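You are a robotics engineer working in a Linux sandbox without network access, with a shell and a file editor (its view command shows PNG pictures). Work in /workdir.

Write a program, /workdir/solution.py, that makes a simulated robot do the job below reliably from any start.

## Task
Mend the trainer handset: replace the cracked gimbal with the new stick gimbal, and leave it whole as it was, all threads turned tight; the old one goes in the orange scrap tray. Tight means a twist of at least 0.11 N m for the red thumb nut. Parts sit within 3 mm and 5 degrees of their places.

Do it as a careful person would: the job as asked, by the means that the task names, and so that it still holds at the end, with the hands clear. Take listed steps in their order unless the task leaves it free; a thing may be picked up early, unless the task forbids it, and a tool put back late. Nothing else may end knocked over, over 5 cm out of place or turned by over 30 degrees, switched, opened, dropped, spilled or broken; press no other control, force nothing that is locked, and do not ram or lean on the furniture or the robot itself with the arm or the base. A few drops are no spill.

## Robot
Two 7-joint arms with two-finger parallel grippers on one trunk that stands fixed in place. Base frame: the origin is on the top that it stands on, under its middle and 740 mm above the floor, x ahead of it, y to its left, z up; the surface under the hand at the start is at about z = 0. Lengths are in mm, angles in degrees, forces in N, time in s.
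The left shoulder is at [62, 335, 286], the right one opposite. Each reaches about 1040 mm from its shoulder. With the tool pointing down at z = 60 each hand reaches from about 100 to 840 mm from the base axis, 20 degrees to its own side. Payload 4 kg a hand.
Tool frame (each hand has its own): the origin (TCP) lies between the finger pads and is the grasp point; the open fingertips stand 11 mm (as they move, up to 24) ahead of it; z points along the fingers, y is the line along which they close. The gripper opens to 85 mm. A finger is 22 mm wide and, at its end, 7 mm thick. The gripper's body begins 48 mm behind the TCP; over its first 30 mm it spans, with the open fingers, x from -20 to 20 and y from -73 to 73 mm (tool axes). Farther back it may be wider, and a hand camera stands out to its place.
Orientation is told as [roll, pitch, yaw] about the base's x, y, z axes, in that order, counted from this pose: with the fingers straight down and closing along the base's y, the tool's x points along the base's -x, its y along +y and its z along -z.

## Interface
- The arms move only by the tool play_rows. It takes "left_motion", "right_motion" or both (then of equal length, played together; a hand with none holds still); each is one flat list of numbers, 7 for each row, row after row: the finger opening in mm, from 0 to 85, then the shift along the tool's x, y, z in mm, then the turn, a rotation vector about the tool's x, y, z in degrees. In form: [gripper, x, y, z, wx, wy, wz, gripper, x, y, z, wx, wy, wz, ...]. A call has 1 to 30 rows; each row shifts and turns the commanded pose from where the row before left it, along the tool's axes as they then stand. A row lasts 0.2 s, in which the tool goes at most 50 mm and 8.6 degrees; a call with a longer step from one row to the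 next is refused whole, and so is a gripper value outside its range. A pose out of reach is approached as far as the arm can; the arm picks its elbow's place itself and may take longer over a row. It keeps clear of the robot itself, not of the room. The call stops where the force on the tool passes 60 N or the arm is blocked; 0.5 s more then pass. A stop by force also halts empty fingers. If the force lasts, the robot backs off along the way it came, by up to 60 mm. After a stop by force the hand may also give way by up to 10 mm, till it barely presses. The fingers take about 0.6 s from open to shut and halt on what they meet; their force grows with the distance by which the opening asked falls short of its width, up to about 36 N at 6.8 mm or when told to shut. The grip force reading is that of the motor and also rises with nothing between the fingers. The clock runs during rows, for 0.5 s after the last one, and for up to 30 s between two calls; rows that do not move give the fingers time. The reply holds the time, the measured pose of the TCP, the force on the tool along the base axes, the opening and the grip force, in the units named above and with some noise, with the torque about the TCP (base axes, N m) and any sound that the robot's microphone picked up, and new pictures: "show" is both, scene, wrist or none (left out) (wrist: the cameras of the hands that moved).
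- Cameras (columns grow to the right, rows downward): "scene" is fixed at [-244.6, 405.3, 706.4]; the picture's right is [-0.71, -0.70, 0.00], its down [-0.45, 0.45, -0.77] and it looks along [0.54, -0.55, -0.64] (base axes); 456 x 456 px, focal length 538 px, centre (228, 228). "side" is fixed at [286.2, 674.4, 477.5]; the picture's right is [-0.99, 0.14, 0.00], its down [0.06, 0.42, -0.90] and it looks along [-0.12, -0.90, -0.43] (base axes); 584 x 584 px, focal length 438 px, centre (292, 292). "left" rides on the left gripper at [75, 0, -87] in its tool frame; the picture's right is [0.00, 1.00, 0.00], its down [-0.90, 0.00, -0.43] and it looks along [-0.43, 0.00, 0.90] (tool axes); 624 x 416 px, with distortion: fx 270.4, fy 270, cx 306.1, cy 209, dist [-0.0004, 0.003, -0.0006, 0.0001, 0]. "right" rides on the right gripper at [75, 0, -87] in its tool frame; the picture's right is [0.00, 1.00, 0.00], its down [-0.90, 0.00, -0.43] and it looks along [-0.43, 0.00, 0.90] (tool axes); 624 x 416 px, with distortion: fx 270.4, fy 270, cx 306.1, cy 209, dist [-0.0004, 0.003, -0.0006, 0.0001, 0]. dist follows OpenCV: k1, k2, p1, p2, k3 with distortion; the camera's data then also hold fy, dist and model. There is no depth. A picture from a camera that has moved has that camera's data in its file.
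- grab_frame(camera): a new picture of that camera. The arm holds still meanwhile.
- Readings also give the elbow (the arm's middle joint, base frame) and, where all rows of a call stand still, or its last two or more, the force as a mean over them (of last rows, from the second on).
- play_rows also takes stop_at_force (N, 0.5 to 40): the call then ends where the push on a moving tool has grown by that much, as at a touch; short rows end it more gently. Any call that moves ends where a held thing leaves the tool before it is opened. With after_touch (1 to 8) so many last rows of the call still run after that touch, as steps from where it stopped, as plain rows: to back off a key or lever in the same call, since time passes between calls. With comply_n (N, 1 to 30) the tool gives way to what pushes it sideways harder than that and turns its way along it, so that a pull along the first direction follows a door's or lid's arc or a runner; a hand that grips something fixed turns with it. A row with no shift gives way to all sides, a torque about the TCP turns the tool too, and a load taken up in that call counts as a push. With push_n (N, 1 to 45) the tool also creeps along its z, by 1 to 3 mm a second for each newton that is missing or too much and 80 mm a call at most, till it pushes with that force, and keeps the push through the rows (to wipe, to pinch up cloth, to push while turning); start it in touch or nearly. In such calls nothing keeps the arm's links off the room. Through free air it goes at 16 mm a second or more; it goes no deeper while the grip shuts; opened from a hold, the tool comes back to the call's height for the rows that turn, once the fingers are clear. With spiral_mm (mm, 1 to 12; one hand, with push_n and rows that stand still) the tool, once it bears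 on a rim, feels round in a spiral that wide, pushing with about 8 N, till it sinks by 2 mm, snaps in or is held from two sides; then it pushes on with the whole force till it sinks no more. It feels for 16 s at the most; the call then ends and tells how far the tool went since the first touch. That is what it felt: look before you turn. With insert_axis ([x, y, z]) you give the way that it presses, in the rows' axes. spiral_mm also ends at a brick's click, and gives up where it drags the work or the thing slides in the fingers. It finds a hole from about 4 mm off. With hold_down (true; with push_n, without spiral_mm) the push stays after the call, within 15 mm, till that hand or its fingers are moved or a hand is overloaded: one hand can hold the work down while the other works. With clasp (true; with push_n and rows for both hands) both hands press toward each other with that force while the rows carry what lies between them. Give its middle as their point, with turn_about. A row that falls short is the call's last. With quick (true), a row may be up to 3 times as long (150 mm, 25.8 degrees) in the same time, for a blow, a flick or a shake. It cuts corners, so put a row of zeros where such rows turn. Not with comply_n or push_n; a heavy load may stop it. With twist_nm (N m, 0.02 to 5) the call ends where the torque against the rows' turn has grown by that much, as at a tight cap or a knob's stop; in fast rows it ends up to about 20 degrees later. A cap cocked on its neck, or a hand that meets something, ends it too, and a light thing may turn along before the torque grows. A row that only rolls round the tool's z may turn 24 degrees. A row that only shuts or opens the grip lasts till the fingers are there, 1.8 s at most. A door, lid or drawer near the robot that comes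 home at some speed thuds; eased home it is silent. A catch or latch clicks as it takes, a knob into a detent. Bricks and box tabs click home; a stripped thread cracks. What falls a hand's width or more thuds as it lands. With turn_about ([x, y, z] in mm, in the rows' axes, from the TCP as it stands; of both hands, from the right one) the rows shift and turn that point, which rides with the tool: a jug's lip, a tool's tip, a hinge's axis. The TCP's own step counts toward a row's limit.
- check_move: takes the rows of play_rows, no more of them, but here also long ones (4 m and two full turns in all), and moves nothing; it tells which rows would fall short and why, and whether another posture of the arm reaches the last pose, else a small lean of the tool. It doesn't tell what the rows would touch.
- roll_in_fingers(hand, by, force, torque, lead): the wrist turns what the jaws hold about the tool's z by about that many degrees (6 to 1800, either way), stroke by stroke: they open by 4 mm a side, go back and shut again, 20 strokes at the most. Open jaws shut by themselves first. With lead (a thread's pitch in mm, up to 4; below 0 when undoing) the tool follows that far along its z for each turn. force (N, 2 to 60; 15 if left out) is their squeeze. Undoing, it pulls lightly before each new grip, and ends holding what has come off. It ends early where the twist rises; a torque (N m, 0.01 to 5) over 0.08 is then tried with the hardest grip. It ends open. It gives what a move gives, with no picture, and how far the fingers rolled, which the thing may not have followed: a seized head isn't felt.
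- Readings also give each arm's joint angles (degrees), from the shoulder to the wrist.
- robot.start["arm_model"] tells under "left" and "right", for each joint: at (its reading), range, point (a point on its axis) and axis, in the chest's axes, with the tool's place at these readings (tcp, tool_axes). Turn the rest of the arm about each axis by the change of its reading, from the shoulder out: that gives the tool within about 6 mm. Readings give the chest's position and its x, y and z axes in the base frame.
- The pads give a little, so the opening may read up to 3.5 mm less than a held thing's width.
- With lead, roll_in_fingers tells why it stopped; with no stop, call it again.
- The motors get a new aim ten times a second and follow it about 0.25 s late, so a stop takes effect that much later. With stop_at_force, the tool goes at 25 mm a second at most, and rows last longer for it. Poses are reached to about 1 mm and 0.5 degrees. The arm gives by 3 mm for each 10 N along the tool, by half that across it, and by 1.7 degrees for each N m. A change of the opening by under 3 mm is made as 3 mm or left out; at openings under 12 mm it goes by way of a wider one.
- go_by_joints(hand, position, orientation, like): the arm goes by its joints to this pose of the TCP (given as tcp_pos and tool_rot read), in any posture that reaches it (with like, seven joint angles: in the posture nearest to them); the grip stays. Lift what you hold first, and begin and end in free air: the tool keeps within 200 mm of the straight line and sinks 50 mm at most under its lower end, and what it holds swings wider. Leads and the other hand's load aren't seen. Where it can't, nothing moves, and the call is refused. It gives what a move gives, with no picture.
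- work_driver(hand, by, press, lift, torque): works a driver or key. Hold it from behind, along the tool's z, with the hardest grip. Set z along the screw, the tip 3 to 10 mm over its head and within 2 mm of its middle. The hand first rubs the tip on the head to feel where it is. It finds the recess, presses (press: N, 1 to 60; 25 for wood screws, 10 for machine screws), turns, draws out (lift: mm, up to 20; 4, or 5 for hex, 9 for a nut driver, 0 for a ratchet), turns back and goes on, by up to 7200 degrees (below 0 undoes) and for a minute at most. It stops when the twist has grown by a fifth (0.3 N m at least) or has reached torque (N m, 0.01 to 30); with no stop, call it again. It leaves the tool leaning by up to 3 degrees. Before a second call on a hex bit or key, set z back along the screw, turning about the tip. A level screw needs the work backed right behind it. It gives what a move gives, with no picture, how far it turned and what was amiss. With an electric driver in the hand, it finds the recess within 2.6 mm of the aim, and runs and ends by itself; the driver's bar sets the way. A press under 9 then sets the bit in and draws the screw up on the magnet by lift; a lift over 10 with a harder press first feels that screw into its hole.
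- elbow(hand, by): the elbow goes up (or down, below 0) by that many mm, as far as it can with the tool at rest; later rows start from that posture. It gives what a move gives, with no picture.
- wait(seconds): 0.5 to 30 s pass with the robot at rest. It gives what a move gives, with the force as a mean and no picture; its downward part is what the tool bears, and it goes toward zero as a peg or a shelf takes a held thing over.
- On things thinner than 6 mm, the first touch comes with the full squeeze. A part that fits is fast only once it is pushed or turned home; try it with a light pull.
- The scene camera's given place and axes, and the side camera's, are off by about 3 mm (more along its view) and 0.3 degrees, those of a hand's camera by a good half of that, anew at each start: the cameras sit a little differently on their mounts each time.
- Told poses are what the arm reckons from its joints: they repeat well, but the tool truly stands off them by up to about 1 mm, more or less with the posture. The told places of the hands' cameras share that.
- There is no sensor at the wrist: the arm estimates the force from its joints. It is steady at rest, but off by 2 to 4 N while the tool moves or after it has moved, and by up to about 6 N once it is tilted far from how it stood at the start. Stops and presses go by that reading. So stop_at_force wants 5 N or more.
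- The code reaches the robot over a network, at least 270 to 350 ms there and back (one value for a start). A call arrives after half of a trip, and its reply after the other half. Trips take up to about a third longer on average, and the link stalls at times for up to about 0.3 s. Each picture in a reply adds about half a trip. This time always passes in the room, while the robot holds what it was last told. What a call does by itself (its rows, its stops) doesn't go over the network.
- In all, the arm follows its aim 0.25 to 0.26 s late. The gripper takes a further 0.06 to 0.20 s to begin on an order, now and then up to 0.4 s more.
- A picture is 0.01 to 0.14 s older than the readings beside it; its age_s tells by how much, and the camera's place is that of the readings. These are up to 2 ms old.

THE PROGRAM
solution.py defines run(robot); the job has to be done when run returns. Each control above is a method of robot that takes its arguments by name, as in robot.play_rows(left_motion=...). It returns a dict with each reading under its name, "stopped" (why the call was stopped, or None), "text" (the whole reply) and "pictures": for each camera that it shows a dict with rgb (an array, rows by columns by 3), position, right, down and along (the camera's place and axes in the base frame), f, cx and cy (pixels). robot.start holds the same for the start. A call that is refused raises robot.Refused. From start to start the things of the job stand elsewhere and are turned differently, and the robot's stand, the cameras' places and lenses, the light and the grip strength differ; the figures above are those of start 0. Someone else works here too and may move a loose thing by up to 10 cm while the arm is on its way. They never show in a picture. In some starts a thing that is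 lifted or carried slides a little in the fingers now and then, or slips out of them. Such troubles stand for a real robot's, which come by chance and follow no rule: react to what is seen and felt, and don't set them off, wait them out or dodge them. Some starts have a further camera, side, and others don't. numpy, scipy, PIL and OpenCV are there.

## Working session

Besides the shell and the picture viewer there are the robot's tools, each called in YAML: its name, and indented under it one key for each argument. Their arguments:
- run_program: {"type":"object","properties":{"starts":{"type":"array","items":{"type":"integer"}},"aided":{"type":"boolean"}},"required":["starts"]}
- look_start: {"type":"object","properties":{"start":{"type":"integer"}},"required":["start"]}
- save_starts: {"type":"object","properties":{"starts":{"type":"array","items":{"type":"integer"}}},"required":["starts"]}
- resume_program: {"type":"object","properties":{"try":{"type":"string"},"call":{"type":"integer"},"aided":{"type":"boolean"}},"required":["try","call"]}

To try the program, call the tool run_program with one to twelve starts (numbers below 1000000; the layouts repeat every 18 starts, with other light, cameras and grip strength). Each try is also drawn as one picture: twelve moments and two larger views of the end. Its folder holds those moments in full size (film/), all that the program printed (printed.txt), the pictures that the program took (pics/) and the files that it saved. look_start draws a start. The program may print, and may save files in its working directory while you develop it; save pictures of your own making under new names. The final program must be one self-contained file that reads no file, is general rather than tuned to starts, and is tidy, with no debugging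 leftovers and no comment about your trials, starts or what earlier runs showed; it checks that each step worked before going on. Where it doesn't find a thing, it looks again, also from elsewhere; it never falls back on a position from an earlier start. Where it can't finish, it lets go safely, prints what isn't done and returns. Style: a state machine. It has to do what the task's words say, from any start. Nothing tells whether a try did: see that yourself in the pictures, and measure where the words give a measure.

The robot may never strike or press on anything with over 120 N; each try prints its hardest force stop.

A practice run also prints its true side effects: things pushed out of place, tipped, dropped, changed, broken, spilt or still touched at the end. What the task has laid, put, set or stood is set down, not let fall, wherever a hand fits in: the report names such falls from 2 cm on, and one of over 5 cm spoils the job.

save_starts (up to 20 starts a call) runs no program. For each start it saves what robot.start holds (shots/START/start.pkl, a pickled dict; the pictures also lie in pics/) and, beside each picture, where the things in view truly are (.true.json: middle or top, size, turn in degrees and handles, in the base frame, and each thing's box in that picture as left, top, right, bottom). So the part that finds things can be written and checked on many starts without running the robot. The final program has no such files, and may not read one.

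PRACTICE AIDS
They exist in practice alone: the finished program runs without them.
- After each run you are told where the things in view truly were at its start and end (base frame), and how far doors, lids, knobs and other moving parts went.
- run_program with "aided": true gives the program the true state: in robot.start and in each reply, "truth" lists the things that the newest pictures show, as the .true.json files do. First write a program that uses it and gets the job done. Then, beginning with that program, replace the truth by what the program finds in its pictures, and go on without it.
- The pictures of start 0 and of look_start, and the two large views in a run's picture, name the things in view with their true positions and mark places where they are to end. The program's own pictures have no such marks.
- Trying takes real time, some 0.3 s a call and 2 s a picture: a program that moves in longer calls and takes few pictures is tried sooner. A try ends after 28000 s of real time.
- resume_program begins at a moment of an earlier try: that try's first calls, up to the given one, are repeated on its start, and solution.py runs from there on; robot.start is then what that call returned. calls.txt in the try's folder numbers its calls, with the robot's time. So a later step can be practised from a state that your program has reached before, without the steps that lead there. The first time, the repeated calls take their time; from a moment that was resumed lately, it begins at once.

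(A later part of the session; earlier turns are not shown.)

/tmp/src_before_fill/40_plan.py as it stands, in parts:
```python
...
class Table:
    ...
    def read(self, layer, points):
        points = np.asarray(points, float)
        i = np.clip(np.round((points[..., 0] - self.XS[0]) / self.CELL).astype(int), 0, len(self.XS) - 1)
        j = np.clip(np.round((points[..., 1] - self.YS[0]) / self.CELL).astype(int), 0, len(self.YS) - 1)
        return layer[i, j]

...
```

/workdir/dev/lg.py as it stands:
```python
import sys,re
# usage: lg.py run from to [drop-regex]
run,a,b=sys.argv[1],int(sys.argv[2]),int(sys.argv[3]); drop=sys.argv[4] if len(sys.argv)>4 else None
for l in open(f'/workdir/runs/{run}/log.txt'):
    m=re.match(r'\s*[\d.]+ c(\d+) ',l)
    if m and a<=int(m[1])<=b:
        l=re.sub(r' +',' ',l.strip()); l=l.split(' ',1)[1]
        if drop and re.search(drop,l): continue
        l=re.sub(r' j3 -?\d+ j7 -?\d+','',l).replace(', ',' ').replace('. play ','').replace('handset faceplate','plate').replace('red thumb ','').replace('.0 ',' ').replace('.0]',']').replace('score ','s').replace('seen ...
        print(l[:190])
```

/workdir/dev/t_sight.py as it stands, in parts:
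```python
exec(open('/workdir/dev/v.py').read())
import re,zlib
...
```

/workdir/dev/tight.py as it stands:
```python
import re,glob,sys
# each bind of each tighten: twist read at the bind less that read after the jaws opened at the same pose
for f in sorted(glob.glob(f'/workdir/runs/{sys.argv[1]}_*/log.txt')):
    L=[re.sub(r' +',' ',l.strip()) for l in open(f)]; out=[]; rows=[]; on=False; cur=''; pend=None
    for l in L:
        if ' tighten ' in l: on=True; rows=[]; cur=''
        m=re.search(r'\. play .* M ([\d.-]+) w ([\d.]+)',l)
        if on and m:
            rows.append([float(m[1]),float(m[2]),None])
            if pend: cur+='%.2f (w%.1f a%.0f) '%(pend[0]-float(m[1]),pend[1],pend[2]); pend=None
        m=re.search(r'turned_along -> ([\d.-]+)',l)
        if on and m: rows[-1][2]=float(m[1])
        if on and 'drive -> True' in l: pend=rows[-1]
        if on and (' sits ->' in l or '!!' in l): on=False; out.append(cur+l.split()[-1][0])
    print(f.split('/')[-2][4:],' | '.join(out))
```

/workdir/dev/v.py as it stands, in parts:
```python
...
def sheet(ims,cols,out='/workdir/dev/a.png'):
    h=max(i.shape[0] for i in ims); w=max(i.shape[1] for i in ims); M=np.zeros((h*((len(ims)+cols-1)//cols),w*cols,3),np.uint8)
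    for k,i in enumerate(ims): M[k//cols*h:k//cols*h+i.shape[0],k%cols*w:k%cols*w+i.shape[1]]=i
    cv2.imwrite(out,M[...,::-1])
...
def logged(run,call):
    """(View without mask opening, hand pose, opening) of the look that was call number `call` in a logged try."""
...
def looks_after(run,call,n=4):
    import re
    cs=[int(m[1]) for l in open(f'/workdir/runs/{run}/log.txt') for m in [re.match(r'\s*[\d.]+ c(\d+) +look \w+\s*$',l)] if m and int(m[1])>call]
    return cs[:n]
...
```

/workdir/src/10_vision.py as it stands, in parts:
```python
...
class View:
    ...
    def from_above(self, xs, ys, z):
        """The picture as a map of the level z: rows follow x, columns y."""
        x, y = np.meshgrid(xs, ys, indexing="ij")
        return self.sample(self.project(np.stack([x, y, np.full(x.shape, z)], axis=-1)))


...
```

run_program:
  starts: [1,2,3,6,7,11,14,15]
  aided: true

```text
start 1: the program ran to its end; ended at 2424 s after 1055 calls; force stops 0; side effects: none; picture: runs/025_start1/film.png
truly, at the start (base frame, mm): blue handset body middle [207.0, -27.0, 27.0], turned -91.0 degrees; stick gimbal middle [194.0, 20.0, 40.0], turned -91.0 degrees; stick gimbal middle [342.0, 103.0, 26.0], turned -85.0 degrees; handset faceplate middle [193.0, -27.0, 48.0], turned -91.0 degrees; red thumb nut middle [142.0, -26.0, 48.0], turned -91.0 degrees; red thumb nut middle [244.0, -27.0, 48.0], turned -91.0 degrees; cracked gimbal middle [193.0, -74.0, 40.0], turned -91.0 degrees; orange scrap tray top [221.0, -295.0, 4.0], turned 52.0 degrees; leaflet middle [594.0, -93.0, 133.0], turned -97.0 degrees; orange scrap tray middle [221.0, -295.0, 15.0], turned -128.0 degrees
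truly, at the end (base frame, mm): blue handset body middle [221.0, -26.0, 27.0], turned -102.0 degrees; stick gimbal middle [217.0, 23.0, 40.0], turned -102.0 degrees; stick gimbal middle [197.0, -68.0, 40.0], turned 168.0 degrees; handset faceplate middle [207.0, -23.0, 48.0], turned -102.0 degrees; red thumb nut middle [158.0, -12.0, 48.0], turned 99.0 degrees; red thumb nut middle [257.0, -34.0, 48.0], turned 28.0 degrees; cracked gimbal middle [222.0, -296.0, 30.0], turned -38.0 degrees; orange scrap tray top [221.0, -295.0, 4.0], turned 52.0 degrees
LIFT_PLATE: d
LIFT_PLATE: the right hand did not get through: it fell short
SCRAP_OLD: d
SCRAP_OLD: something has slipped out of the right hand
FIT_NEW: the new gimbal is not where it was
FIT_NEW: d
FIT_PLATE: something has slipped out of the right hand
FIT_PLATE: something has slipped out of the left hand
DO_UP_NUTS: the handset is not where it was
The handset is mended.
sim 2424 real 3765 calls 1055

start 2: the program ran to its end; ended at 2347 s after 1016 calls; force stops 0; side effects: none; picture: runs/025_start2/film.png
truly, at the start (base frame, mm): blue handset body middle [266.0, 287.0, 27.0], turned 136.0 degrees; stick gimbal middle [309.0, 264.0, 40.0], turned 136.0 degrees; stick gimbal middle [25.0, 217.0, 26.0], turned -86.0 degrees; handset faceplate middle [275.0, 296.0, 48.0], turned 136.0 degrees; red thumb nut middle [310.0, 333.0, 48.0], turned 136.0 degrees; red thumb nut middle [240.0, 260.0, 48.0], turned 136.0 degrees; cracked gimbal middle [241.0, 329.0, 40.0], turned 136.0 degrees; orange scrap tray top [43.0, 521.0, 4.0], turned -73.0 degrees
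truly, at the end (base frame, mm): blue handset body middle [265.0, 292.0, 27.0], turned 136.0 degrees; stick gimbal middle [308.0, 269.0, 40.0], turned 136.0 degrees; stick gimbal middle [241.0, 334.0, 40.0], turned -44.0 degrees; handset faceplate middle [274.0, 302.0, 48.0], turned 136.0 degrees; red thumb nut middle [310.0, 338.0, 48.0], turned -141.0 degrees; red thumb nut middle [239.0, 265.0, 48.0], turned -122.0 degrees; cracked gimbal middle [44.0, 520.0, 30.0], turned -28.0 degrees; orange scrap tray top [43.0, 521.0, 4.0], turned -73.0 degrees
MAKE_ROOM: d
LIFT_PLATE: d
SCRAP_OLD: d
FIT_NEW: d
FIT_PLATE: d
PUT_BACK: the handset is no longer in the fingers
The handset is mended.
sim 2347 real 3720 calls 1016

start 3: the program ran to its end; ended at 2440 s after 1125 calls; force stops 0; side effects: none; picture: runs/025_start3/film.png
truly, at the start (base frame, mm): blue handset body middle [204.0, 162.0, 27.0], turned -110.0 degrees; stick gimbal middle [207.0, 211.0, 40.0], turned -110.0 degrees; stick gimbal middle [148.0, 345.0, 26.0], turned 12.0 degrees; handset faceplate middle [191.0, 167.0, 48.0], turned -110.0 degrees; red thumb nut middle [143.0, 184.0, 48.0], turned -110.0 degrees; red thumb nut middle [239.0, 149.0, 48.0], turned -110.0 degrees; cracked gimbal middle [175.0, 122.0, 40.0], turned -110.0 degrees; orange scrap tray top [187.0, -194.0, 4.0], turned 111.0 degrees; leaflet middle [531.0, 208.0, 133.0], turned -97.0 degrees; orange scrap tray middle [187.0, -194.0, 15.0], turned -69.0 degrees
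truly, at the end (base frame, mm): blue handset body middle [198.0, 161.0, 27.0], turned -124.0 degrees; stick gimbal middle [213.0, 207.0, 40.0], turned -124.0 degrees; stick gimbal middle [160.0, 129.0, 40.0], turned 146.0 degrees; handset faceplate middle [187.0, 169.0, 48.0], turned -124.0 degrees; red thumb nut middle [145.0, 197.0, 48.0], turned 74.0 degrees; red thumb nut middle [229.0, 139.0, 48.0], turned 19.0 degrees; cracked gimbal middle [187.0, -196.0, 30.0], turned -111.0 degrees; orange scrap tray top [187.0, -194.0, 4.0], turned 111.0 degrees
LIFT_PLATE: d
LIFT_PLATE: something has slipped out of the right hand
SCRAP_OLD: d
SCRAP_OLD: something has slipped out of the left hand
FIT_NEW: d
FIT_PLATE: d
FIT_PLATE: something has slipped out of the right hand
PUT_BACK: d
The handset is mended.
sim 2440 real 3848 calls 1125

start 6: the program ran to its end; ended at 1989 s after 987 calls; force stops 0; side effects: none; picture: runs/025_start6/film.png
truly, at the start (base frame, mm): blue handset body middle [225.0, -450.0, 27.0], turned 14.0 degrees; stick gimbal middle [183.0, -474.0, 40.0], turned 14.0 degrees; stick gimbal middle [235.0, -71.0, 26.0], turned -62.0 degrees; handset faceplate middle [228.0, -463.0, 48.0], turned 14.0 degrees; red thumb nut middle [241.0, -512.0, 48.0], turned 14.0 degrees; red thumb nut middle [216.0, -413.0, 48.0], turned 14.0 degrees; cracked gimbal middle [274.0, -451.0, 40.0], turned 14.0 degrees; orange scrap tray top [481.0, -368.0, 4.0], turned 107.0 degrees; leaflet middle [479.0, -73.0, 133.0], turned -50.0 degrees; orange scrap tray middle [481.0, -368.0, 15.0], turned -73.0 degrees
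truly, at the end (base frame, mm): blue handset body middle [228.0, -450.0, 27.0], turned 14.0 degrees; stick gimbal middle [186.0, -474.0, 40.0], turned 15.0 degrees; stick gimbal middle [276.0, -451.0, 40.0], turned -166.0 degrees; handset faceplate middle [231.0, -462.0, 48.0], turned 14.0 degrees; red thumb nut middle [244.0, -512.0, 48.0], turned -133.0 degrees; red thumb nut middle [218.0, -413.0, 48.0], turned 167.0 degrees; cracked gimbal middle [482.0, -368.0, 30.0], turned 17.0 degrees; orange scrap tray top [481.0, -368.0, 4.0], turned 107.0 degrees
MAKE_ROOM: d
UNDO_NUTS: d
LIFT_PLATE: d
SCRAP_OLD: d
FIT_NEW: the new gimbal has moved
FIT_NEW: d
The handset is mended.
sim 1989 real 3277 calls 987

start 7: the program ran to its end; ended at 2450 s after 1071 calls; force stops 0; side effects: none; picture: runs/025_start7/film.png
truly, at the start (base frame, mm): blue handset body middle [209.0, 5.0, 27.0], turned -38.0 degrees; stick gimbal middle [163.0, 24.0, 40.0], turned -38.0 degrees; stick gimbal middle [258.0, 288.0, 26.0], turned 158.0 degrees; handset faceplate middle [200.0, -5.0, 48.0], turned -38.0 degrees; red thumb nut middle [169.0, -45.0, 48.0], turned -38.0 degrees; red thumb nut middle [232.0, 35.0, 48.0], turned -38.0 degrees; cracked gimbal middle [237.0, -34.0, 40.0], turned -38.0 degrees; orange scrap tray top [295.0, -251.0, 4.0], turned 128.0 degrees; leaflet middle [553.0, 75.0, 133.0], turned -96.0 degrees; orange scrap tray middle [295.0, -251.0, 15.0], turned -52.0 degrees
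truly, at the end (base frame, mm): blue handset body middle [212.0, 7.0, 27.0], turned -38.0 degrees; stick gimbal middle [167.0, 26.0, 40.0], turned -38.0 degrees; stick gimbal middle [240.0, -33.0, 40.0], turned 142.0 degrees; handset faceplate middle [203.0, -3.0, 48.0], turned -39.0 degrees; red thumb nut middle [172.0, -44.0, 48.0], turned 153.0 degrees; red thumb nut middle [235.0, 37.0, 48.0], turned 174.0 degrees; cracked gimbal middle [294.0, -251.0, 30.0], turned 83.0 degrees; orange scrap tray top [295.0, -251.0, 4.0], turned 128.0 degrees
UNDO_NUTS: d
LIFT_PLATE: something has slipped out of the right hand
SCRAP_OLD: d
FIT_NEW: d
FIT_PLATE: d
FIT_PLATE: the faceplate has slid in the fingers
FIT_PLATE: something has slipped out of the right hand
The handset is mended.
sim 2449 real 3762 calls 1071

start 11: the program ran to its end; ended at 2267 s after 959 calls; force stops 0; side effects: none; picture: runs/025_start11/film.png
truly, at the start (base frame, mm): blue handset body middle [226.0, -146.0, 27.0], turned -82.0 degrees; stick gimbal middle [206.0, -102.0, 40.0], turned -82.0 degrees; stick gimbal middle [236.0, 53.0, 26.0], turned 85.0 degrees; handset faceplate middle [213.0, -148.0, 48.0], turned -82.0 degrees; red thumb nut middle [162.0, -156.0, 48.0], turned -82.0 degrees; red thumb nut middle [263.0, -141.0, 48.0], turned -82.0 degrees; cracked gimbal middle [219.0, -195.0, 40.0], turned -82.0 degrees; orange scrap tray top [342.0, -347.0, 4.0], turned 67.0 degrees; leaflet middle [549.0, 60.0, 133.0], turned -107.0 degrees; orange scrap tray middle [342.0, -347.0, 15.0], turned -113.0 degrees
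truly, at the end (base frame, mm): blue handset body middle [228.0, -149.0, 27.0], turned -82.0 degrees; stick gimbal middle [208.0, -104.0, 40.0], turned -82.0 degrees; stick gimbal middle [221.0, -197.0, 40.0], turned 8.0 degrees; handset faceplate middle [215.0, -151.0, 48.0], turned -82.0 degrees; red thumb nut middle [164.0, -158.0, 48.0], turned -151.0 degrees; red thumb nut middle [266.0, -144.0, 48.0], turned 82.0 degrees; cracked gimbal middle [344.0, -347.0, 30.0], turned -113.0 degrees; orange scrap tray top [342.0, -347.0, 4.0], turned 67.0 degrees
UNDO_NUTS: d
LIFT_PLATE: d
LIFT_PLATE: the faceplate is no longer in the fingers
SCRAP_OLD: d
FIT_NEW: d
FIT_PLATE: the faceplate has moved
The handset is mended.
sim 2267 real 3493 calls 959

start 14: the program ran to its end; ended at 2576 s after 1060 calls; force stops 0; side effects: none; picture: runs/025_start14/film.png
truly, at the start (base frame, mm): blue handset body middle [203.0, -40.0, 27.0], turned -112.0 degrees; stick gimbal middle [209.0, 9.0, 40.0], turned -112.0 degrees; stick gimbal middle [129.0, 195.0, 26.0], turned -117.0 degrees; handset faceplate middle [191.0, -34.0, 48.0], turned -112.0 degrees; red thumb nut middle [144.0, -15.0, 48.0], turned -112.0 degrees; red thumb nut middle [238.0, -54.0, 48.0], turned -112.0 degrees; cracked gimbal middle [173.0, -78.0, 40.0], turned -112.0 degrees; orange scrap tray top [374.0, -312.0, 4.0], turned 84.0 degrees; leaflet middle [480.0, 11.0, 133.0], turned -86.0 degrees; orange scrap tray middle [374.0, -312.0, 15.0], turned -96.0 degrees
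truly, at the end (base frame, mm): blue handset body middle [218.0, -49.0, 27.0], turned -98.0 degrees; stick gimbal middle [211.0, -1.0, 40.0], turned -98.0 degrees; stick gimbal middle [199.0, -94.0, 40.0], turned -98.0 degrees; handset faceplate middle [204.0, -47.0, 48.0], turned -97.0 degrees; red thumb nut middle [154.0, -41.0, 48.0], turned 48.0 degrees; red thumb nut middle [255.0, -54.0, 48.0], turned 28.0 degrees; cracked gimbal middle [366.0, -297.0, 30.0], turned -131.0 degrees; orange scrap tray top [374.0, -312.0, 4.0], turned 84.0 degrees
MAKE_ROOM: d
LIFT_PLATE: d
SCRAP_OLD: d
FIT_NEW: the new gimbal has moved
FIT_NEW: d
FIT_NEW: the new gimbal is not where it was
FIT_NEW: the new gimbal is not where it was
FIT_NEW: the new gimbal is not where it was
FIT_NEW: the new gimbal is not where it was
FIT_NEW: the new gimbal is not where it was
DO_UP_NUTS: d
The handset is mended.
sim 2576 real 3932 calls 1060

start 15: the program ran to its end; ended at 902 s after 399 calls; force stops 0; side effects: none; picture: runs/025_start15/film.png
truly, at the start (base frame, mm): blue handset body middle [211.0, -28.0, 27.0], turned -68.0 degrees; stick gimbal middle [180.0, 11.0, 40.0], turned -68.0 degrees; stick gimbal middle [439.0, 9.0, 26.0], turned -71.0 degrees; handset faceplate middle [198.0, -33.0, 48.0], turned -68.0 degrees; red thumb nut middle [151.0, -52.0, 48.0], turned -68.0 degrees; red thumb nut middle [245.0, -14.0, 48.0], turned -68.0 degrees; cracked gimbal middle [216.0, -76.0, 40.0], turned -68.0 degrees; orange scrap tray top [409.0, -120.0, 4.0], turned 106.0 degrees; leaflet middle [594.0, 58.0, 133.0], turned -90.0 degrees; orange scrap tray middle [409.0, -120.0, 15.0], turned -74.0 degrees
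truly, at the end (base frame, mm): blue handset body middle [210.0, -26.0, 27.0], turned -68.0 degrees; stick gimbal middle [180.0, 13.0, 40.0], turned -69.0 degrees; stick gimbal middle [439.0, 9.0, 26.0], turned -71.0 degrees; handset faceplate middle [197.0, -31.0, 48.0], turned -68.0 degrees; red thumb nut middle [118.0, -76.0, 10.0], turned 120.0 degrees; red thumb nut middle [245.0, -12.0, 48.0], turned -68.0 degrees; cracked gimbal middle [215.0, -75.0, 40.0], turned -68.0 degrees; orange scrap tray top [409.0, -120.0, 4.0], turned 106.0 degrees; orange scrap tray middle [409.0, -120.0, 15.0], turned -74.0 degrees
UNDO_NUTS: d
UNDO_NUTS: the thumb nut can't be stood up
UNDO_NUTS: the thumb nut can't be stood up
UNDO_NUTS: the thumb nut can't be stood up
UNDO_NUTS: the thumb nut can't be stood up
UNDO_NUTS: the thumb nut can't be stood up
UNDO_NUTS: the thumb nut can't be stood up
UNDO_NUTS: the thumb nut can't be stood up
UNDO_NUTS: the thumb nut can't be stood up
UNDO_NUTS: the thumb nut can't be stood up
UNDO_NUTS: the thumb nut can't be stood up
UNDO_NUTS: the thumb nut can't be stood up
Not done: take the thumb nuts off; take the faceplate off; put the cracked gimbal in the scrap tray; fit the new gimbal; put the faceplate back; put the thumb nuts back and tighten them; leave the handset where it was; check the work
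sim 902 real 1322 calls 399
```

```bash
cd /workdir && python dev/drops.py 025_start15 | head -8; python dev/drops.py 025_start14 | cut -c1-170; python dev/tight.py 025; grep -h "TRUE leaflet" runs/025_start*/log.txt | sed -E 's/ +/ /g' | cut -c1-70
```

```text
== 025_start15
 c175 DROP thumb nut at <9 -65 72 y-1>
    c207 true [118 -76 10] y120 t90 | est 112 -77 9 y31 t89 s0.89 | stay F
    c207 !! the thumb nut can't be stood up
    c226 true [118 -76 10] y120 t90 | est 112 -77 9 y28 t89 s0.89 | stay F
    c226 !! the thumb nut can't be stood up
    c245 true [118 -76 10] y120 t90 | est 112 -77 9 y30 t89 s0.87 | stay F
    c245 !! the thumb nut can't be stood up
== 025_start14
 c20 DROP handset at <2 4 14 y6>
start1 0.19 (w20.6 a8) 0.25 (w20.6 a8) T | w | 0.12 (w20.3 a8) 0.22 (w20.6 a7) T
start11 0.34 (w20.5 a6) 0.39 (w20.5 a9) T | 0.32 (w20.8 a10) 0.29 (w20.8 a10) T
start14 0.32 (w20.4 a3) 0.18 (w21.3 a0) T | 0.12 (w20.4 a6) 0.28 (w21.6 a0) T
start15 
start2 0.25 (w21.6 a-0) 0.27 (w20.8 a8) T | 0.11 (w20.8 a7) 0.05 (w20.8 a8) T
start3 0.23 (w20.3 a5) 0.24 (w20.3 a9) T | 0.39 (w20.3 a5) 0.09 (w20.8 a7) T
start6 0.21 (w21.6 a2) 0.33 (w20.9 a9) T | 0.11 (w20.4 a5) 0.25 (w20.9 a9) T
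start7 0.27 (w20.4 a5) 0.16 (w20.8 a5) T | 0.20 (w20.4 a5) 0.20 (w20.8 a8) T
 10.5 c4 TRUE leaflet [594.0, -93.0, 133.0] y-97.0 t0
 9.6 c4 TRUE leaflet [549.0, 60.0, 133.0] y-107.0 t0
 10.5 c4 TRUE leaflet [480.0, 11.0, 133.0] y-86.0 t0
 8.1 c2 TRUE leaflet [594.0, 58.0, 133.0] y-90.0 t0
 786.0 c391 TRUE leaflet [-219.0, 336.0, 133.0] y76.0 t0
 10.5 c4 TRUE leaflet [531.0, 208.0, 133.0] y-97.0 t0
 10.1 c4 TRUE leaflet [479.0, -73.0, 133.0] y-50.0 t0
 8.3 c2 TRUE leaflet [553.0, 75.0, 133.0] y-96.0 t0
1111.0 c510 TRUE leaflet [577.0, 75.0, 133.0] y-90.0 t0Traceback (most recent call last):
  File "/workdir/dev/drops.py", line 16, in <module>
    elif l.startswith('may_stay ->'): print(f'    c{c} true {true.get(key)} | est {est[0]} s{est[1]} | stay {l[-5:].strip()[0]}')
                                                                                   ~~~^^^
IndexError: string index out of range
```

```bash
cd /workdir && cat dev/tight.py; grep -n "tighten" runs/025_start2/log.txt; sed -i 's/| est {est\[0\]} s{est\[1\]} |/| est {est and est[0]} s{est and est[1]} |/' dev/drops.py;  python dev/drops.py 025_start14 | cut -c1-170; python dev/drops.py 025_start7 | cut -c1-170
```

```text
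import re,glob,sys
# each bind of each tighten: twist read at the bind less that read after the jaws opened at the same pose
for f in sorted(glob.glob(f'/workdir/runs/{sys.argv[1]}_*/log.txt')):
    L=[re.sub(r' +',' ',l.strip()) for l in open(f)]; out=[]; rows=[]; on=False; cur=''; pend=None
    for l in L:
        if ' tighten ' in l: on=True; rows=[]; cur=''
        m=re.search(r'\. play .* M ([\d.-]+) w ([\d.]+)',l)
        if on and m:
            rows.append([float(m[1]),float(m[2]),None])
            if pend: cur+='%.2f (w%.1f a%.0f) '%(pend[0]-float(m[1]),pend[1],pend[2]); pend=None
        m=re.search(r'turned_along -> ([\d.-]+)',l)
        if on and m: rows[-1][2]=float(m[1])
        if on and 'drive -> True' in l: pend=rows[-1]
        if on and (' sits ->' in l or '!!' in l): on=False; out.append(cur+l.split()[-1][0])
    print(f.split('/')[-2][4:],' | '.join(out))
1696:1807.5 c721 tighten thumb nut
2072:2043.2 c858 tighten thumb nut
== 025_start14
 c20 DROP handset at <2 4 14 y6>
    c33 true [204 -39 27] y-112 t0 | est  s | stay T
    c33 true [204 -39 27] y-112 t0 | est  s | stay T
 c382 DROP faceplate at <33 20 42 y-8>
    c404 true [210 -59 64] y-92 t12 | est 209 -48 16 y-92 t11 s0.99 | stay F
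       rescue -> (192 right <0 0 68 y-90> <430 -530 -38 y177>)
    c427 true [429 -530 10] y177 t0 | est 209 -48 16 y-92 t11 s0.99 | stay T
    c427 true [429 -530 10] y177 t0 | est 209 -48 16 y-92 t11 s0.99 | stay T
 c439 DROP cracked gimbal at <224 123 44 y-42>
    c468 true [366 -297 30] y-131 t0 | est 365 -296 2 y-0 t0 s0.75 | stay T
    c477 !! the new gimbal has moved
 c489 DROP new gimbal at <7 2 80 y85>
    c511 true [207 -93 35] y95 t130 | est 200 -75 51 y-52 t131 s0.82 | stay F
       rescue -> (216 left <-18 0 8 y180 t100> <250 -215 20 y-72 t60>)
    c543 true [249 -209 26] y-72 t0 | est 247 -209 -1 y0 s0.9 | stay T
    c549 !! the new gimbal is not where it was
    c568 true [249 -209 26] y-72 t0 | est 246 -208 24 y-67 t172 s0.92 | stay T
    c574 !! the new gimbal is not where it was
    c593 true [249 -209 26] y-72 t0 | est 247 -209 -1 y0 s0.83 | stay T
    c599 !! the new gimbal is not where it was
    c618 true [249 -209 26] y-72 t0 | est 246 -209 24 y44 t172 s0.84 | stay T
    c624 !! the new gimbal is not where it was
    c643 true [249 -209 26] y-72 t0 | est 247 -209 -1 y0 s0.89 | stay T
    c649 !! the new gimbal is not where it was
    c668 true [249 -209 26] y-72 t0 | est 247 -208 24 y97 t171 s0.93 | stay T
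 c738 DROP thumb nut at <-16 -44 80 y7>
    c760 true [159 -26 48] y90 t0 | est 158 -24 40 y-179 t1 s0.97 | stay F
       rescue -> (67 right <0 0 27 y120> <205 145 0 y-179>)
    c792 true [205 145 7] y96 t0 | est 205 146 -0 y-90 t2 s0.99 | stay T
== 025_start7
 c340 DROP thumb nut at <-53 51 72 y6>
    c372 true [224 53 48] y-177 t0 | est 224 53 40 y-89 t0 s0.99 | stay F
       rescue -> (69 left <0 0 27 y-150> <355 370 0 y-22>)
    c404 true [355 370 7] y-108 t0 | est 355 370 -0 y-0 t1 s1.0 | stay T
    c416 !! something has slipped out of the right hand
    c437 true [221 -9 49] y-38 t0 | est 221 -8 -0 y-37 s0.99 | stay F
       rescue -> (152 right <0 0 68 y-90> <580 -305 -38 y-98>)
    c460 true [580 -305 10] y-98 t0 | est 221 -8 -0 y-37 s0.99 | stay T
    c460 true [580 -305 10] y-98 t0 | est 221 -8 -0 y-37 s0.99 | stay T
 c472 DROP cracked gimbal at <149 -92 44 y-37>
    c494 true [288 -122 24] y113 t90 | est 311 -111 24 y-156 t90 s0.9 | stay F
       rescue -> (145 right <-20 0 7 y0 t80> <430 -200 15 y-178 t40>)
    c525 true [417 -201 26] y92 t0 | est 417 -200 23 y97 t178 s1.0 | stay T
 c558 DROP new gimbal at <-34 96 68 y5>
    c580 true [240 139 26] y103 t0 | est 240 139 23 y154 t179 s1.0 | stay F
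       rescue -> (8 right <0 0 62 y-120> <265 190 0 y12>)
    c612 true [265 190 26] y102 t0 | est 265 190 23 y-157 t179 s0.99 | stay T
 c644 DROP faceplate at <114 -40 42 y-12>
    c666 true [288 -124 58] y-53 t13 | est 287 -113 10 y-53 t12 s0.99 | stay F
       rescue -> (129 right <0 0 68 y-90> <535 -305 -38 y-94>)
    c689 true [535 -305 10] y-94 t0 | est 287 -113 10 y-53 t12 s0.99 | stay T
    c689 true [535 -305 10] y-94 t0 | est 287 -113 10 y-53 t12 s0.99 | stay T
    c701 !! the faceplate has slid in the fingers
    c704 !! something has slipped out of the right hand
    c725 true [266 118 31] y-36 t18 | est 258 106 -16 y-36 t17 s0.99 | stay F
       rescue -> (79 right <0 0 68 y-90> <340 205 -38 y-39>)
    c748 true [340 205 10] y-39 t0 | est 258 106 -16 y-36 t17 s0.99 | stay T
    c748 true [340 205 10] y-39 t0 | est 258 106 -16 y-36 t17 s0.99 | stay T
```

```bash
cd /workdir && python dev/lg.py 025_start14 543 549 'xxx' | cut -c1-150; python dev/lg.py 025_start14 668 680 'go_b' | cut -c1-150 | tail -22; python dev/lg.py 025_start7 437 512 'look |fit |search|travel|plan ->|^c[0-9]+ [lr] 1 \[|may_stay|spot|TRUE (nut|blue|stick|orange)' | cut -c1-130; python dev/lg.py 025_start2 1005 1016 xxx | head -0; sed -n '2290,2460p' runs/025_start2/log.txt | grep -E "\. play|turned_along ->|drive ->" | sed -E 's/ +/ /g; s/\. play r//' | cut -c1-120 | tail -22
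```

```text
c543 look left
c543 search DIAL within 25 <247.5 -209.1 -1.2 y0.0> 0.90 <279.6 -219.9 15 y168.2 t42.8> 0.32
c543 search TUMBLED_GIMBAL within 25 <248.8 -206.9 1.1 y-72.6 t7.1> 0.81 <249.3 -207.9 0.9 y-163.8 t6.4> 0.80 <248.2 -209.3 24.9 y-9.8 t173.5> 0.77
c543 search TUMBLED_GIMBAL within 25 <243.2 -199.7 25.6 y130.3 t170.4> 0.47 <242.9 -199.3 25.6 y123.2 t170.2> 0.42 <250.4 -217.9 27.4 y164.8 t168.0> 0
c543 find_fallen -> (.,.,.,.)
c543 may_stay new gimbal
c543 may_stay -> True
c543 spot new gimbal (.,.,.,.) [ 247.5 -209.1 0.1] 40.00
c543 spot -> True
c543 ===== FIT_NEW real 1930
c543 fetch new gimbal (<0 0 33.6 y0.0>,<0 0 33.6 y90.0>,<0 0 33.6 y180.0>,<0 0 33.6 y-90.0>) . (right) right
c543 plan -> (58.84,right,<0 0 33.6 y-90.0>,<203.8 -95 14 y3.3>)
c543 plan -> (71.84,right,<0 0 33.6 y180.0>,<203.8 -95 14 y93.3>)
c543 plan -> (64.17,right,<0 0 33.6 y180.0>,<203.8 -95 14 y93.3>)
c543 plan -> (62.93,right,<0 0 33.6 y180.0>,<203.8 -95 14 y93.3>)
c543 plan -> (73.73,right,<0 0 33.6 y-90.0>,<203.8 -95 14 y3.3>)
c543 plan -> (64.93,right,<0 0 33.6 y180.0>,<203.8 -95 14 y93.3>)
c543 plan -> (78.27,right,<0 0 33.6 y180.0>,<203.8 -95 14 y93.3>)
c543 plan -> (73.84,right,<0 0 33.6 y-90.0>,<203.8 -95 14 y3.3>)
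c543 plan -> (56.52,right,<0 0 33.6 y-90.0>,<203.8 -95 14 y3.3>)
c543 plan -> (67.80,right,<0 0 33.6 y0.0>,<203.8 -95 14 y-86.7>)
c543 plan -> (91.38,right,<0 0 33.6 y-90.0>,<203.8 -95 14 y3.3>)
c543 plan -> (124.48,right,<0 0 33.6 y180.0>,<203.8 -95 14 y93.3>)
c543 plan -> (74.38,right,<0 0 33.6 y0.0>,<203.8 -95 14 y-86.7>)
c543 plan -> (88.49,right,<0 0 33.6 y180.0>,<203.8 -95 14 y93.3>)
c543 plan -> (54.23,right,<0 0 33.6 y-90.0>,<203.8 -95 14 y3.3>)
c543 plan -> (61.45,right,<0 0 33.6 y180.0>,<203.8 -95 14 y93.3>)
c543 plan -> (75.20,right,<0 0 33.6 y-90.0>,<203.8 -95 14 y3.3>)
c543 plan -> (76.81,right,<0 0 33.6 y-90.0>,<203.8 -95 14 y3.3>)
c543 plan -> (60.60,right,<0 0 33.6 y180.0>,<203.8 -95 14 y93.3>)
c543 plan -> (78.96,right,<0 0 33.6 y-90.0>,<203.8 -95 14 y-176.7>)
c543 plan -> (92.70,left,<0 0 33.6 y90.0>,<325 -170 0 y25.5>)
c543 pick_up new gimbal (92.70,left,<0 0 33.6 y90.0>,<325 -170 0 y25.5>)
c543 approach left new gimbal <0 0 33.6 y90.0>
c543 travel left <247.8 -209.3 150 y106.8>
c544 l 1 [247 -209.5 149.9] [0.1 0.1 -110.7] F [0.8 -1.3 -1.5] M 0.38 w 61.9
c545 . go_b l 0 [247.7 -209.6 149.9] [-0.1 0 106.7] F [0.3 -1.8 -0.1] M 0.16 w 61.9
c546 l 1 [247.6 -209.6 149.9] [-0.1 0.1 106.7] F [0.5 -1.9 -0.1] M 0.15 w 61.9
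c547 look left
c547 fit GIMBAL <247.1 -209.7 0 y13.6> d [-0.8 -0.2 0. ] [ 0. 0. -3.2] s0.73 v1.00
c548 l 19 [12] [246.9 -209.2 55.3] [-0.1 -0.2 103.7] F [2 0.6 1.9] M 0.24 w 61.9
c549 look left
c549 fit GIMBAL <246.6 -208.3 0 y11.5> d [-0.2 1.5 0. ] [ 0. 0. -2.1] s0.48 v1.00
c549 spot new gimbal (.) [ 247.1 -209.7 0. ] 140.00
c549 spot -> False
c549 !! the new gimbal is not where it was
c549 !! the new gimbal is not where it was
c549 !! the new gimbal is not where it was
c549 recover
c669 l 1 [247.4 -209 150.6] [0.1 -0.1 -110.9] F [3 -2.8 -3.2] M 0.18 w 73.9
c671 l 1 [248.1 -209.6 150.3] [0 0.1 108.1] F [0.5 -1.1 0.6] M 0.17 w 61.9
c672 look left
c672 fit GIMBAL <247.4 -209.7 0 y16.5> d [-0.5 -0.2 0. ] [ 0. 0. -1.4] s0.67 v1.00
c672 spot new gimbal (.) [ 247.8 -209.3 0. ] 140.00
c672 spot -> True
c673 l 19 [12] [247.4 -209.4 55.3] [0 -0.3 112.1] F [2 -1.5 1.2] M 0.23 w 61.9
c674 look left
c674 fit GIMBAL <246.2 -208.6 0 y25.0> d [-0.8 1.4 0. ] [0. 0. 2.9] s0.51 v1.00
c674 spot new gimbal (.) [ 247.4 -209.6 0. ] 140.00
c674 spot -> False
c675 l 1 [12] [246.6 -208.7 55.6] [0 -0.2 115] F [2.5 -1.8 -0.9] M 0.2 w 61.9
c676 l 5 [12] [245.9 -208.5 33.2] [0 -0.3 115] F [0.3 -0.7 -1.2] M 0.3 w 61.9
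c677 l 1 [246.3 -208.7 34.4] [-0.2 0.1 115] F [1.6 -0.5 0.4] M 0.32 w 50.4
c678 look left
c678 TRUE stick gimbal [247 -211 26] y-71 t0
c678 fit GIMBAL <246.3 -213.7 6.3 y25 t1.3> d [-2.2 -4.5 5.5] [-1.2 -0.1 -0. ] s0.75 v0.83
c678 set_down <325 -170 0 y26.6>
c678 carry <325 -170 0 y26.6>
c679 l 3 [246.4 -208.6 47.4] [-0.2 0.1 115] F [1.5 1 -1.3] M 0.22 w 50.4
c680 l 5 [324.3 -170 47] [0 0.1 116.6] F [1.5 -1.6 -1.3] M 0.28 w 50.4
c680 lower <325 -170 0 y26.6>
c437 find_fallen -> (.,.,.,.)
c437 rescue faceplate
c437 rescue -> (152.21,right,<0 0 68.7 y-90.0>,<580 -305 -38 y-98.4>)
c437 pick_up faceplate (152.21,right,<0 0 68.7 y-90.0>,<580 -305 -38 y-98.4>)
c437 approach right faceplate <0 0 68.7 y-90.0>
c438 r 1 [220.8 -8.5 150.1] [0.1 0 23.4] F [-1.4 0.9 0.1] M 0.09 w 84.8
c439 . go_b r 0 [221.3 -8.7 149.6] [0.1 0 -127.8] F [0.6 1.2 -0.2] M -0.01 w 84.8
c440 r 1 [221.3 -8.7 149.6] [0.1 0 -127.8] F [0.7 1.2 -0.2] M -0.01 w 32.0
c441 r 12 [12] [221.1 -9 89.7] [0.1 -0.1 -127.8] F [-1.4 0.9 1.3] M 0.04 w 32.0
c442 r 1 [12] [221.2 -8.8 90.2] [0.1 0 -127.8] F [-1.3 0.9 1.2] M 0.04 w 32.0
c443 r 5 [12] [220.8 -8.9 68.1] [0.1 0 -127.8] F [-0.4 1.6 0.8] M 0.15 w 32.0
c444 r 1 [220.8 -8.9 68.1] [0.1 0 -127.8] F [-0.5 1.8 1] M 0.14 w 12.0
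c445 set_down <580 -305 -38 y-98.4>
c445 carry <580 -305 -38 y-98.4>
c446 r 8 [221.1 -8.7 110.6] [0.1 0 -127.8] F [-0.5 0.6 -2.1] M -0.1 w 12.0
c447 r 28 [579.7 -305.5 44.1] [0 0.1 171.6] F [-1.7 1.3 -1.4] M -0.02 w 12.0
c447 lower <580 -305 -38 y-98.4>
c448 r 13 [6] [580.7 -304.5 29.5] [0.1 0.1 171.7] F [-0.5 1.3 1.6] M 0.03 w 12 STOP stopped in row 13 (right hand): the force on t
c448 lower -> -1.20
c448 release <580 -305 -38 y-98.4>
c449 r 1 [579.7 -305.2 29.5] [0.1 0.1 171.7] F [-0.3 1.7 1.4] M 0.04 w 32.0
c450 r 4 [580.4 -304.6 51.8] [0.1 0.1 171.7] F [0 1.5 -1.3] M -0.06 w 32.0
c451 r 4 [580 -305 150.2] [0.1 0.1 171.7] F [-0.4 2.3 -0.1] M -0.01 w 32.0
c451 find_fallen faceplate
c452 . go_b r 0 [580.3 -304.9 225.2] [0.2 -0.3 42.7] F [0.1 0.7 -0.5] M -0.04 w 32.0
c453 r 1 [580.3 -304.9 225] [0.2 -0.2 42.7] F [0.2 0.9 -0.6] M -0.04 w 85.2
c454 TRUE plate [580 -305 10] y-98 t0
c455 . go_b r 0 [580.1 -304.7 175.1] [0.1 -0.1 133.9] F [0.9 2 -0.2] M 0.09 w 85.2
c457 . go_b r 0 [580.3 -305 225.5] [-0.2 0.1 -128.1] F [-0.6 1.5 -0.5] M -0.05 w 85.2
c459 . go_b r 0 [580.5 -305.2 175.2] [0.1 0 -37.5] F [0.2 1.3 -0.1] M 0.04 w 85.2
c460 find_fallen -> (.,.,.,.)
c460 ===== LIFT_PLATE real 1554
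c460 ===== SCRAP_OLD real 1554
c461 . go_b r 0 [295.8 -252 224.9] [0.2 -0.2 58.6] F [0.1 0.8 0.4] M 0.21 w 85.2
c462 fetch cracked gimbal (<0 0 33.6 y0.0>,<3.8 0 35.2 y0 t10.0>,<-3.8 0 35.2 y0 t10.0>,<7.4 0 36.1 y0 t20.0>,<-7.4 0 36.1 y0 t20.
c462 pick_up cracked gimbal (42.29,right,<0 0 33.6 y0.0>,<294.8 -251.2 4 y-97.0>)
c462 approach right cracked gimbal <0 0 33.6 y0.0>
c463 . go_b r 0 [258.3 -37.8 149.6] [0 0.1 -38] F [0.3 1.8 0.7] M 0.04 w 85.2
c464 r 1 [258.3 -37.8 149.6] [0 0.1 -38] F [0.3 1.8 0.8] M 0.04 w 62.4
c466 r 17 [12] [258.8 -38 69.6] [0 0.1 -38] F [-1.2 1 0] M 0.12 w 62.4
c468 r 1 [12] [258.6 -38.1 69.7] [0 0.1 -38] F [-1.3 1.1 0.1] M 0.13 w 62.4
c469 r 5 [12] [258.1 -38.4 47.4] [-0.1 0.1 -38] F [0.6 0.9 -0.1] M 0.23 w 62.4
c470 r 1 [258.1 -38.4 47.5] [-0.1 0.1 -38] F [0.9 1 -0.1] M 0.22 w 48.0
c471 fetch -> (42.29,right,<0 0 33.6 y0.0>,<294.8 -251.2 4 y-97.0>)
c471 bring_over scrap tray <0 0 4 y-45.0> 32
c472 r 9 [258 -38.2 102.1] [0 0.1 -38] F [-0.5 -0.5 -1.9] M -0.02 w 48.0
c472 DROP cracked gimbal at <149.2 -92.2 44 y-37.5>
c473 r 9 [284.6 -193.2 77.6] [0.1 0 -81] F [-0.6 1 0.3] M 0.17 w 0.0
c473 !! d
c473 recover
c474 r 1 [284.6 -193.1 77.6] [0.1 0 -81] F [-0.8 1.2 0.3] M 0.16 w 0.0
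c475 r 1 [284.6 -193.1 77.6] [0.1 0 -81] F [-0.6 1.1 0.2] M 0.17 w 12.0
c476 r 3 [284.7 -193 150.1] [0.2 0.1 -81] F [0.1 1.6 -0.7] M -0.01 w 12.0
c476 retrieve cracked gimbal
c476 find_fallen cracked gimbal
c477 . go_b r 0 [284.5 -193.2 224.7] [-0.1 -0.1 71.5] F [-0.3 0.5 -1.4] M 0.12 w 12.0
c478 r 1 [284.5 -193.2 224.6] [-0.1 -0.1 71.5] F [-0.4 0.4 -1.4] M 0.11 w 85.2
c479 TRUE cracked gimbal [288 -122 24] y113 t90
c480 . go_b r 0 [284.4 -192.7 175.3] [0.3 0 162.1] F [0.4 1.7 0.6] M 0.18 w 85.2
c482 . go_b r 0 [284.5 -193 224.6] [0 0.2 -99.6] F [-0.4 0.2 -1.9] M 0.07 w 85.2
c484 . go_b r 0 [285.1 -193 175] [0 -0.1 -8.8] F [-1.1 0.9 -0.1] M 0.04 w 85.2
c486 . go_b r 0 [300.8 -116.7 175.1] [-0.1 0 81.5] F [0.8 2.2 -0.1] M 0.06 w 85.2
c488 . go_b r 0 [301.2 -116.3 124.6] [0 0 172.7] F [-1 0.4 -0.6] M 0.02 w 85.2
c490 r 1 [301.2 -116.1 150.6] [-0.1 0.1 172.6] F [-0.3 -0.5 -0.8] M 0 w 85.2
c491 . go_b r 0 [300.9 -116.5 174.9] [0.3 -0.1 -89.6] F [-0.5 0.4 -1.1] M -0.03 w 85.2
c493 . go_b r 0 [301 -116.7 124.9] [0 0 1.4] F [0.1 2.8 -0.6] M 0.12 w 85.2
c494 find_fallen -> (.,.,.,.)
c494 rescue cracked gimbal
c494 rescue -> (145.33,right,<-20.2 0 7.4 y0 t80.0>,<430 -200 15.4 y-178.3 t40.0>)
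c494 pick_up cracked gimbal (145.33,right,<-20.2 0 7.4 y0 t80.0>,<430 -200 15.4 y-178.3 t40.0>)
c494 approach right cracked gimbal <-20.2 0 7.4 y0 t80.0>
c495 r 1 [301.2 -116.2 150.3] [0 -0.1 1.3] F [0.3 1.1 -2.7] M -0.04 w 85.2
c496 . go_b r 0 [301.3 -116 150] [-0.1 10.5 -156.7] F [0 1.9 -1.7] M 0.08 w 85.2
c497 r 1 [301.3 -116 150] [-0.1 10.5 -156.7] F [0.1 1.8 -1.7] M 0.08 w 62.0
c498 r 17 [12] [301.1 -116.2 65.6] [-0.1 10.5 -156.7] F [0.1 1 0.6] M 0.03 w 62.0
c499 r 1 [12] [301.2 -116.1 65.7] [-0.1 10.5 -156.7] F [-0.2 1 0.7] M 0.02 w 62.0
c500 r 5 [12] [304.6 -114.5 44] [-0.1 10.5 -156.7] F [0.9 2.8 0.9] M 0.06 w 62.0
c501 r 1 [304.6 -114.5 44.4] [-0.1 10.5 -156.7] F [0.8 2.6 1.1] M 0.07 w 48.0
c502 set_down <430 -200 15.4 y-178.3 t40.0>
c502 carry <430 -200 15.4 y-178.3 t40.0>
c503 r 12 [304.7 -115 112.7] [-0.1 10.5 -156.7] F [-0.1 1.2 -1.1] M -0.05 w 48.0
c504 r 11 [440.6 -200.4 48.1] [0.2 -40 -178.5] F [-0.9 0.5 2.6] M 0.01 w 48.0
c504 lower <430 -200 15.4 y-178.3 t40.0>
c505 r 13 [6] [440.9 -200.1 33.9] [0.1 -40.2 -178.3] F [0.4 -0.6 2.7] M 0.18 w 48 STOP stopped in row 13 (right hand): the force o
c505 lower -> -0.17
c505 release <430 -200 15.4 y-178.3 t40.0>
c506 r 1 [440.9 -200.2 33.8] [0.1 -40.2 -178.3] F [0.5 -0.7 2] M 0.17 w 62.0
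c507 r 4 [440.6 -199.8 56.3] [0.1 -40.1 -178.3] F [-1.5 -1.1 0.7] M -0.04 w 62.0
c508 r 4 [440.4 -199.9 150.3] [0.1 -39.8 -178.3] F [-0.3 -0.2 1.5] M 0.05 w 62.0
c508 find_fallen cracked gimbal
c509 . go_b r 0 [430.1 -200.1 224.5] [0 0 59.5] F [1.3 0.4 -0.1] M -0.05 w 62.0
c510 TRUE cracked gimbal [417 -201 26] y92 t0
c510 TRUE leaflet [577 75 133] y-90 t0
c511 . go_b r 0 [429.9 -200.7 175] [0 -0.1 150.3] F [-0.5 1.6 0.1] M 0.05 w 62.0
2232.1 c972 turned_along -> -0.12
2233.7 c973  1 [201.8, 268.2, 68.3] [0.1, 0.1, -75.4] F [3.1, 1.4, -0.6] M -0.07 w 21.2 j3 -16 j7 19 
2233.7 c974 turned_along -> -0.11
2236.2 c975  1 [200.7, 267.4, 68.4] [-0.1, 0.1, -85.8] F [-1.9, 1.0, -0.4] M -0.1 w 20.4 j3 -14 j7 10 
2236.2 c976 turned_along -> 1.65
2238.6 c977  1 [202.6, 266.4, 68.4] [-0.2, 0.1, -97.1] F [3.5, 2.1, -1.5] M -0.04 w 20.8 j3 -11 j7 0 
2238.6 c978 turned_along -> 8.37
2238.6 c978 drive -> True
2241.5 c979  1 [201.5, 266.9, 68.1] [0.0, 0.0, -97.1] F [0.0, 0.6, -1.5] M -0.09 w 31.6 j3 -11 j7 0 
2243.4 c980  5 [12] [201.8, 267.3, 90.9] [0.0, 0.0, -97.1] F [-0.3, 0.1, -1.2] M -0.05 w 31.6 j3 -11 j7 0 
2245.5 c982  2 [201.3, 267.1, 150.2] [-0.1, 0.1, -97.1] F [0.2, -0.7, -1.6] M -0.07 w 31.6 j3 -12 j7 1 
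2251.1 c984  1 [251.7, 271.0, 149.8] [0.1, -0.1, -174.2] F [-0.5, 0.0, -0.9] M -0.03 w 31.6 j3 2 j7 -66 
2254.9 c986  12 [12] [251.8, 270.7, 91.0] [0.1, -0.1, -174.2] F [1.1, 0.7, -0.1] M 0.03 w 31.6 j3 0 j7 -66 
2256.5 c988  1 [12] [251.9, 270.7, 91.1] [0.1, -0.1, -174.2] F [1.1, 0.8, 0.0] M 0.04 w 31.6 j3 0 j7 -66 
2258.4 c989  5 [12] [251.8, 270.6, 68.5] [0.1, -0.2, -174.2] F [1.1, 0.1, -0.6] M 0.04 w 31.6 j3 0 j7 -66 
2259.8 c990  1 [251.9, 270.3, 69.0] [0.2, -0.2, -174.2] F [0.7, -1.8, 0.9] M 0.13 w 12.0 j3 0 j7 -66 
2261.9 c992  3 [251.7, 271.1, 82.9] [0.1, -0.2, -174.2] F [0.2, 0.3, -6.1] M -0.14 w 12.0 j3 0 j7 -66 
2264.1 c993  6 [273.3, 299.9, 82.4] [-0.1, -0.2, -134.4] F [0.8, 0.3, -6.1] M -0.08 w 12.0 j3 -8 j7 -29 
2265.8 c994  13 [6] [272.7, 300.7, 82.3] [-0.3, 0.1, -133.9] F [0.5, 0.9, 0.1] M -0.03 w 0.0 j3 -8 j7 -29 STOP stopped i
2267.1 c995  1 [272.8, 300.7, 82.3] [-0.3, 0.1, -133.9] F [0.3, 1.2, 0.9] M -0.03 w 0.0 j3 -8 j7 -29 
2269.3 c996  1 [273.5, 299.9, 82.4] [0.0, 0.1, -134.0] F [-0.1, -0.3, -1.4] M 0.08 w 12.0 j3 -8 j7 -29 
2271.6 c997  3 [273.4, 300.4, 148.9] [0.0, 0.1, -133.9] F [1.1, -0.4, -1.2] M -0.02 w 12.0 j3 -8 j7 -28 Exception ignored on flushing sys.stdout:
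BrokenPipeError: [Errno 32] Broken pipe
```

```bash
cd /workdir && grep -H "calibrate" runs/025_start*/log.txt | sed -E 's/ +/ /g; s/runs.025_//; s/.log.txt//' | cut -c1-120; python dev/lg.py 025_start14 490 503 'go_b|travel' | cut -c1-130 | grep -E "fit|calib|spot"; cat > /tmp/x.py <<'E'
exec(open('/workdir/dev/v.py').read())
run='025_start7'
ims=[]
xs,ys=np.arange(330,660,1.5),np.arange(-300,150,1.5)
for c in looks_after(run,420,60):
    if c>520: break
    v,p,w=logged(run,c)
    col,seen=v.from_above(xs,ys,0.)
    if seen[70:110,100:140].mean()<0.5: continue
    im=np.ascontiguousarray((col[...,:3]*seen[...,None]).clip(0,255).astype(np.uint8)[::-1,::-1])
    for x in (400,450,500): cv2.line(im,(0,len(xs)-1-int((x-330)/1.5)),(999,len(xs)-1-int((x-330)/1.5)),(0,160,255),1)
    for y in (-100,-200): cv2.line(im,(len(ys)-1-int((y+300)/1.5),0),(len(ys)-1-int((y+300)/1.5),999),(0,160,255),1)
    cv2.putText(im,str(c),(3,14),0,.5,(255,0,0),1,cv2.LINE_AA); ims.append(im)
print(len(ims)); sheet(ims[:12],4)
E
python /tmp/x.py
```

```text
start1: 93.2 c36 calibrate [-0.54, -0.61, -0.81, 0.12, -0.2, -0.09] <208.0 -21.2 0.0 y-65.5>
start1: 803.9 c433 calibrate [1.0, 1.21, 2.17, 0.09, -0.0, -0.02] <208.5 -22.2 0.0 y-64.5>
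start11: 62.5 c19 calibrate [0.32, 2.15, 0.57, 0.0, -0.02, -0.02] <213.3 -148.0 0.0 y-81.7>
start11: 322.5 c173 calibrate [0.68, -1.51, 0.06, 0.07, -0.2, -0.11] <213.1 -148.3 0.0 y-81.8>
start14: 151.3 c59 calibrate [0.67, 0.57, 1.45, -0.04, -0.03, -0.03] <202.0 -47.9 0.0 y-87.4>
start14: 854.3 c454 calibrate [2.89, 2.85, -4.27, 0.35, -0.51, -0.29] <201.1 -48.1 0.0 y-86.7>
start15: 57.9 c17 calibrate [0.58, -0.65, 1.37, 0.24, 0.02, 0.01] <198.9 -32.7 0.0 y-68.3>
start15: 327.7 c189 calibrate [0.79, 0.84, 1.88, -0.21, 0.12, 0.05] <197.7 -29.9 0.0 y-68.4>
start2: 147.8 c59 calibrate [1.76, 0.53, -0.04, 0.04, 0.22, 0.09] <267.8 277.0 0.0 y136.2>
start2: 866.5 c418 calibrate [2.06, -1.08, 1.44, -0.16, 0.3, 0.11] <268.1 277.0 0.0 y136.0>
start3: 59.4 c19 calibrate [-0.28, -0.94, -0.38, 0.01, 0.02, -0.0] <191.0 167.4 0.0 y-110.1>
start3: 863.8 c455 calibrate [0.87, -1.22, 0.54, -0.27, 0.04, 0.0] <187.5 169.8 0.0 y-109.8>
start6: 128.2 c59 calibrate [2.53, -0.24, -1.93, -0.25, -0.03, -0.03] <290.6 -481.8 0.0 y14.6>
start7: 88.6 c34 calibrate [0.16, 0.37, -2.34, -0.2, -0.1, -0.05] <222.6 -8.8 0.0 y-38.6>
start7: 575.8 c354 calibrate [1.45, -0.0, 1.95, -0.13, -0.05, -0.06] <221.9 -9.4 0.0 y-38.2>
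17
```

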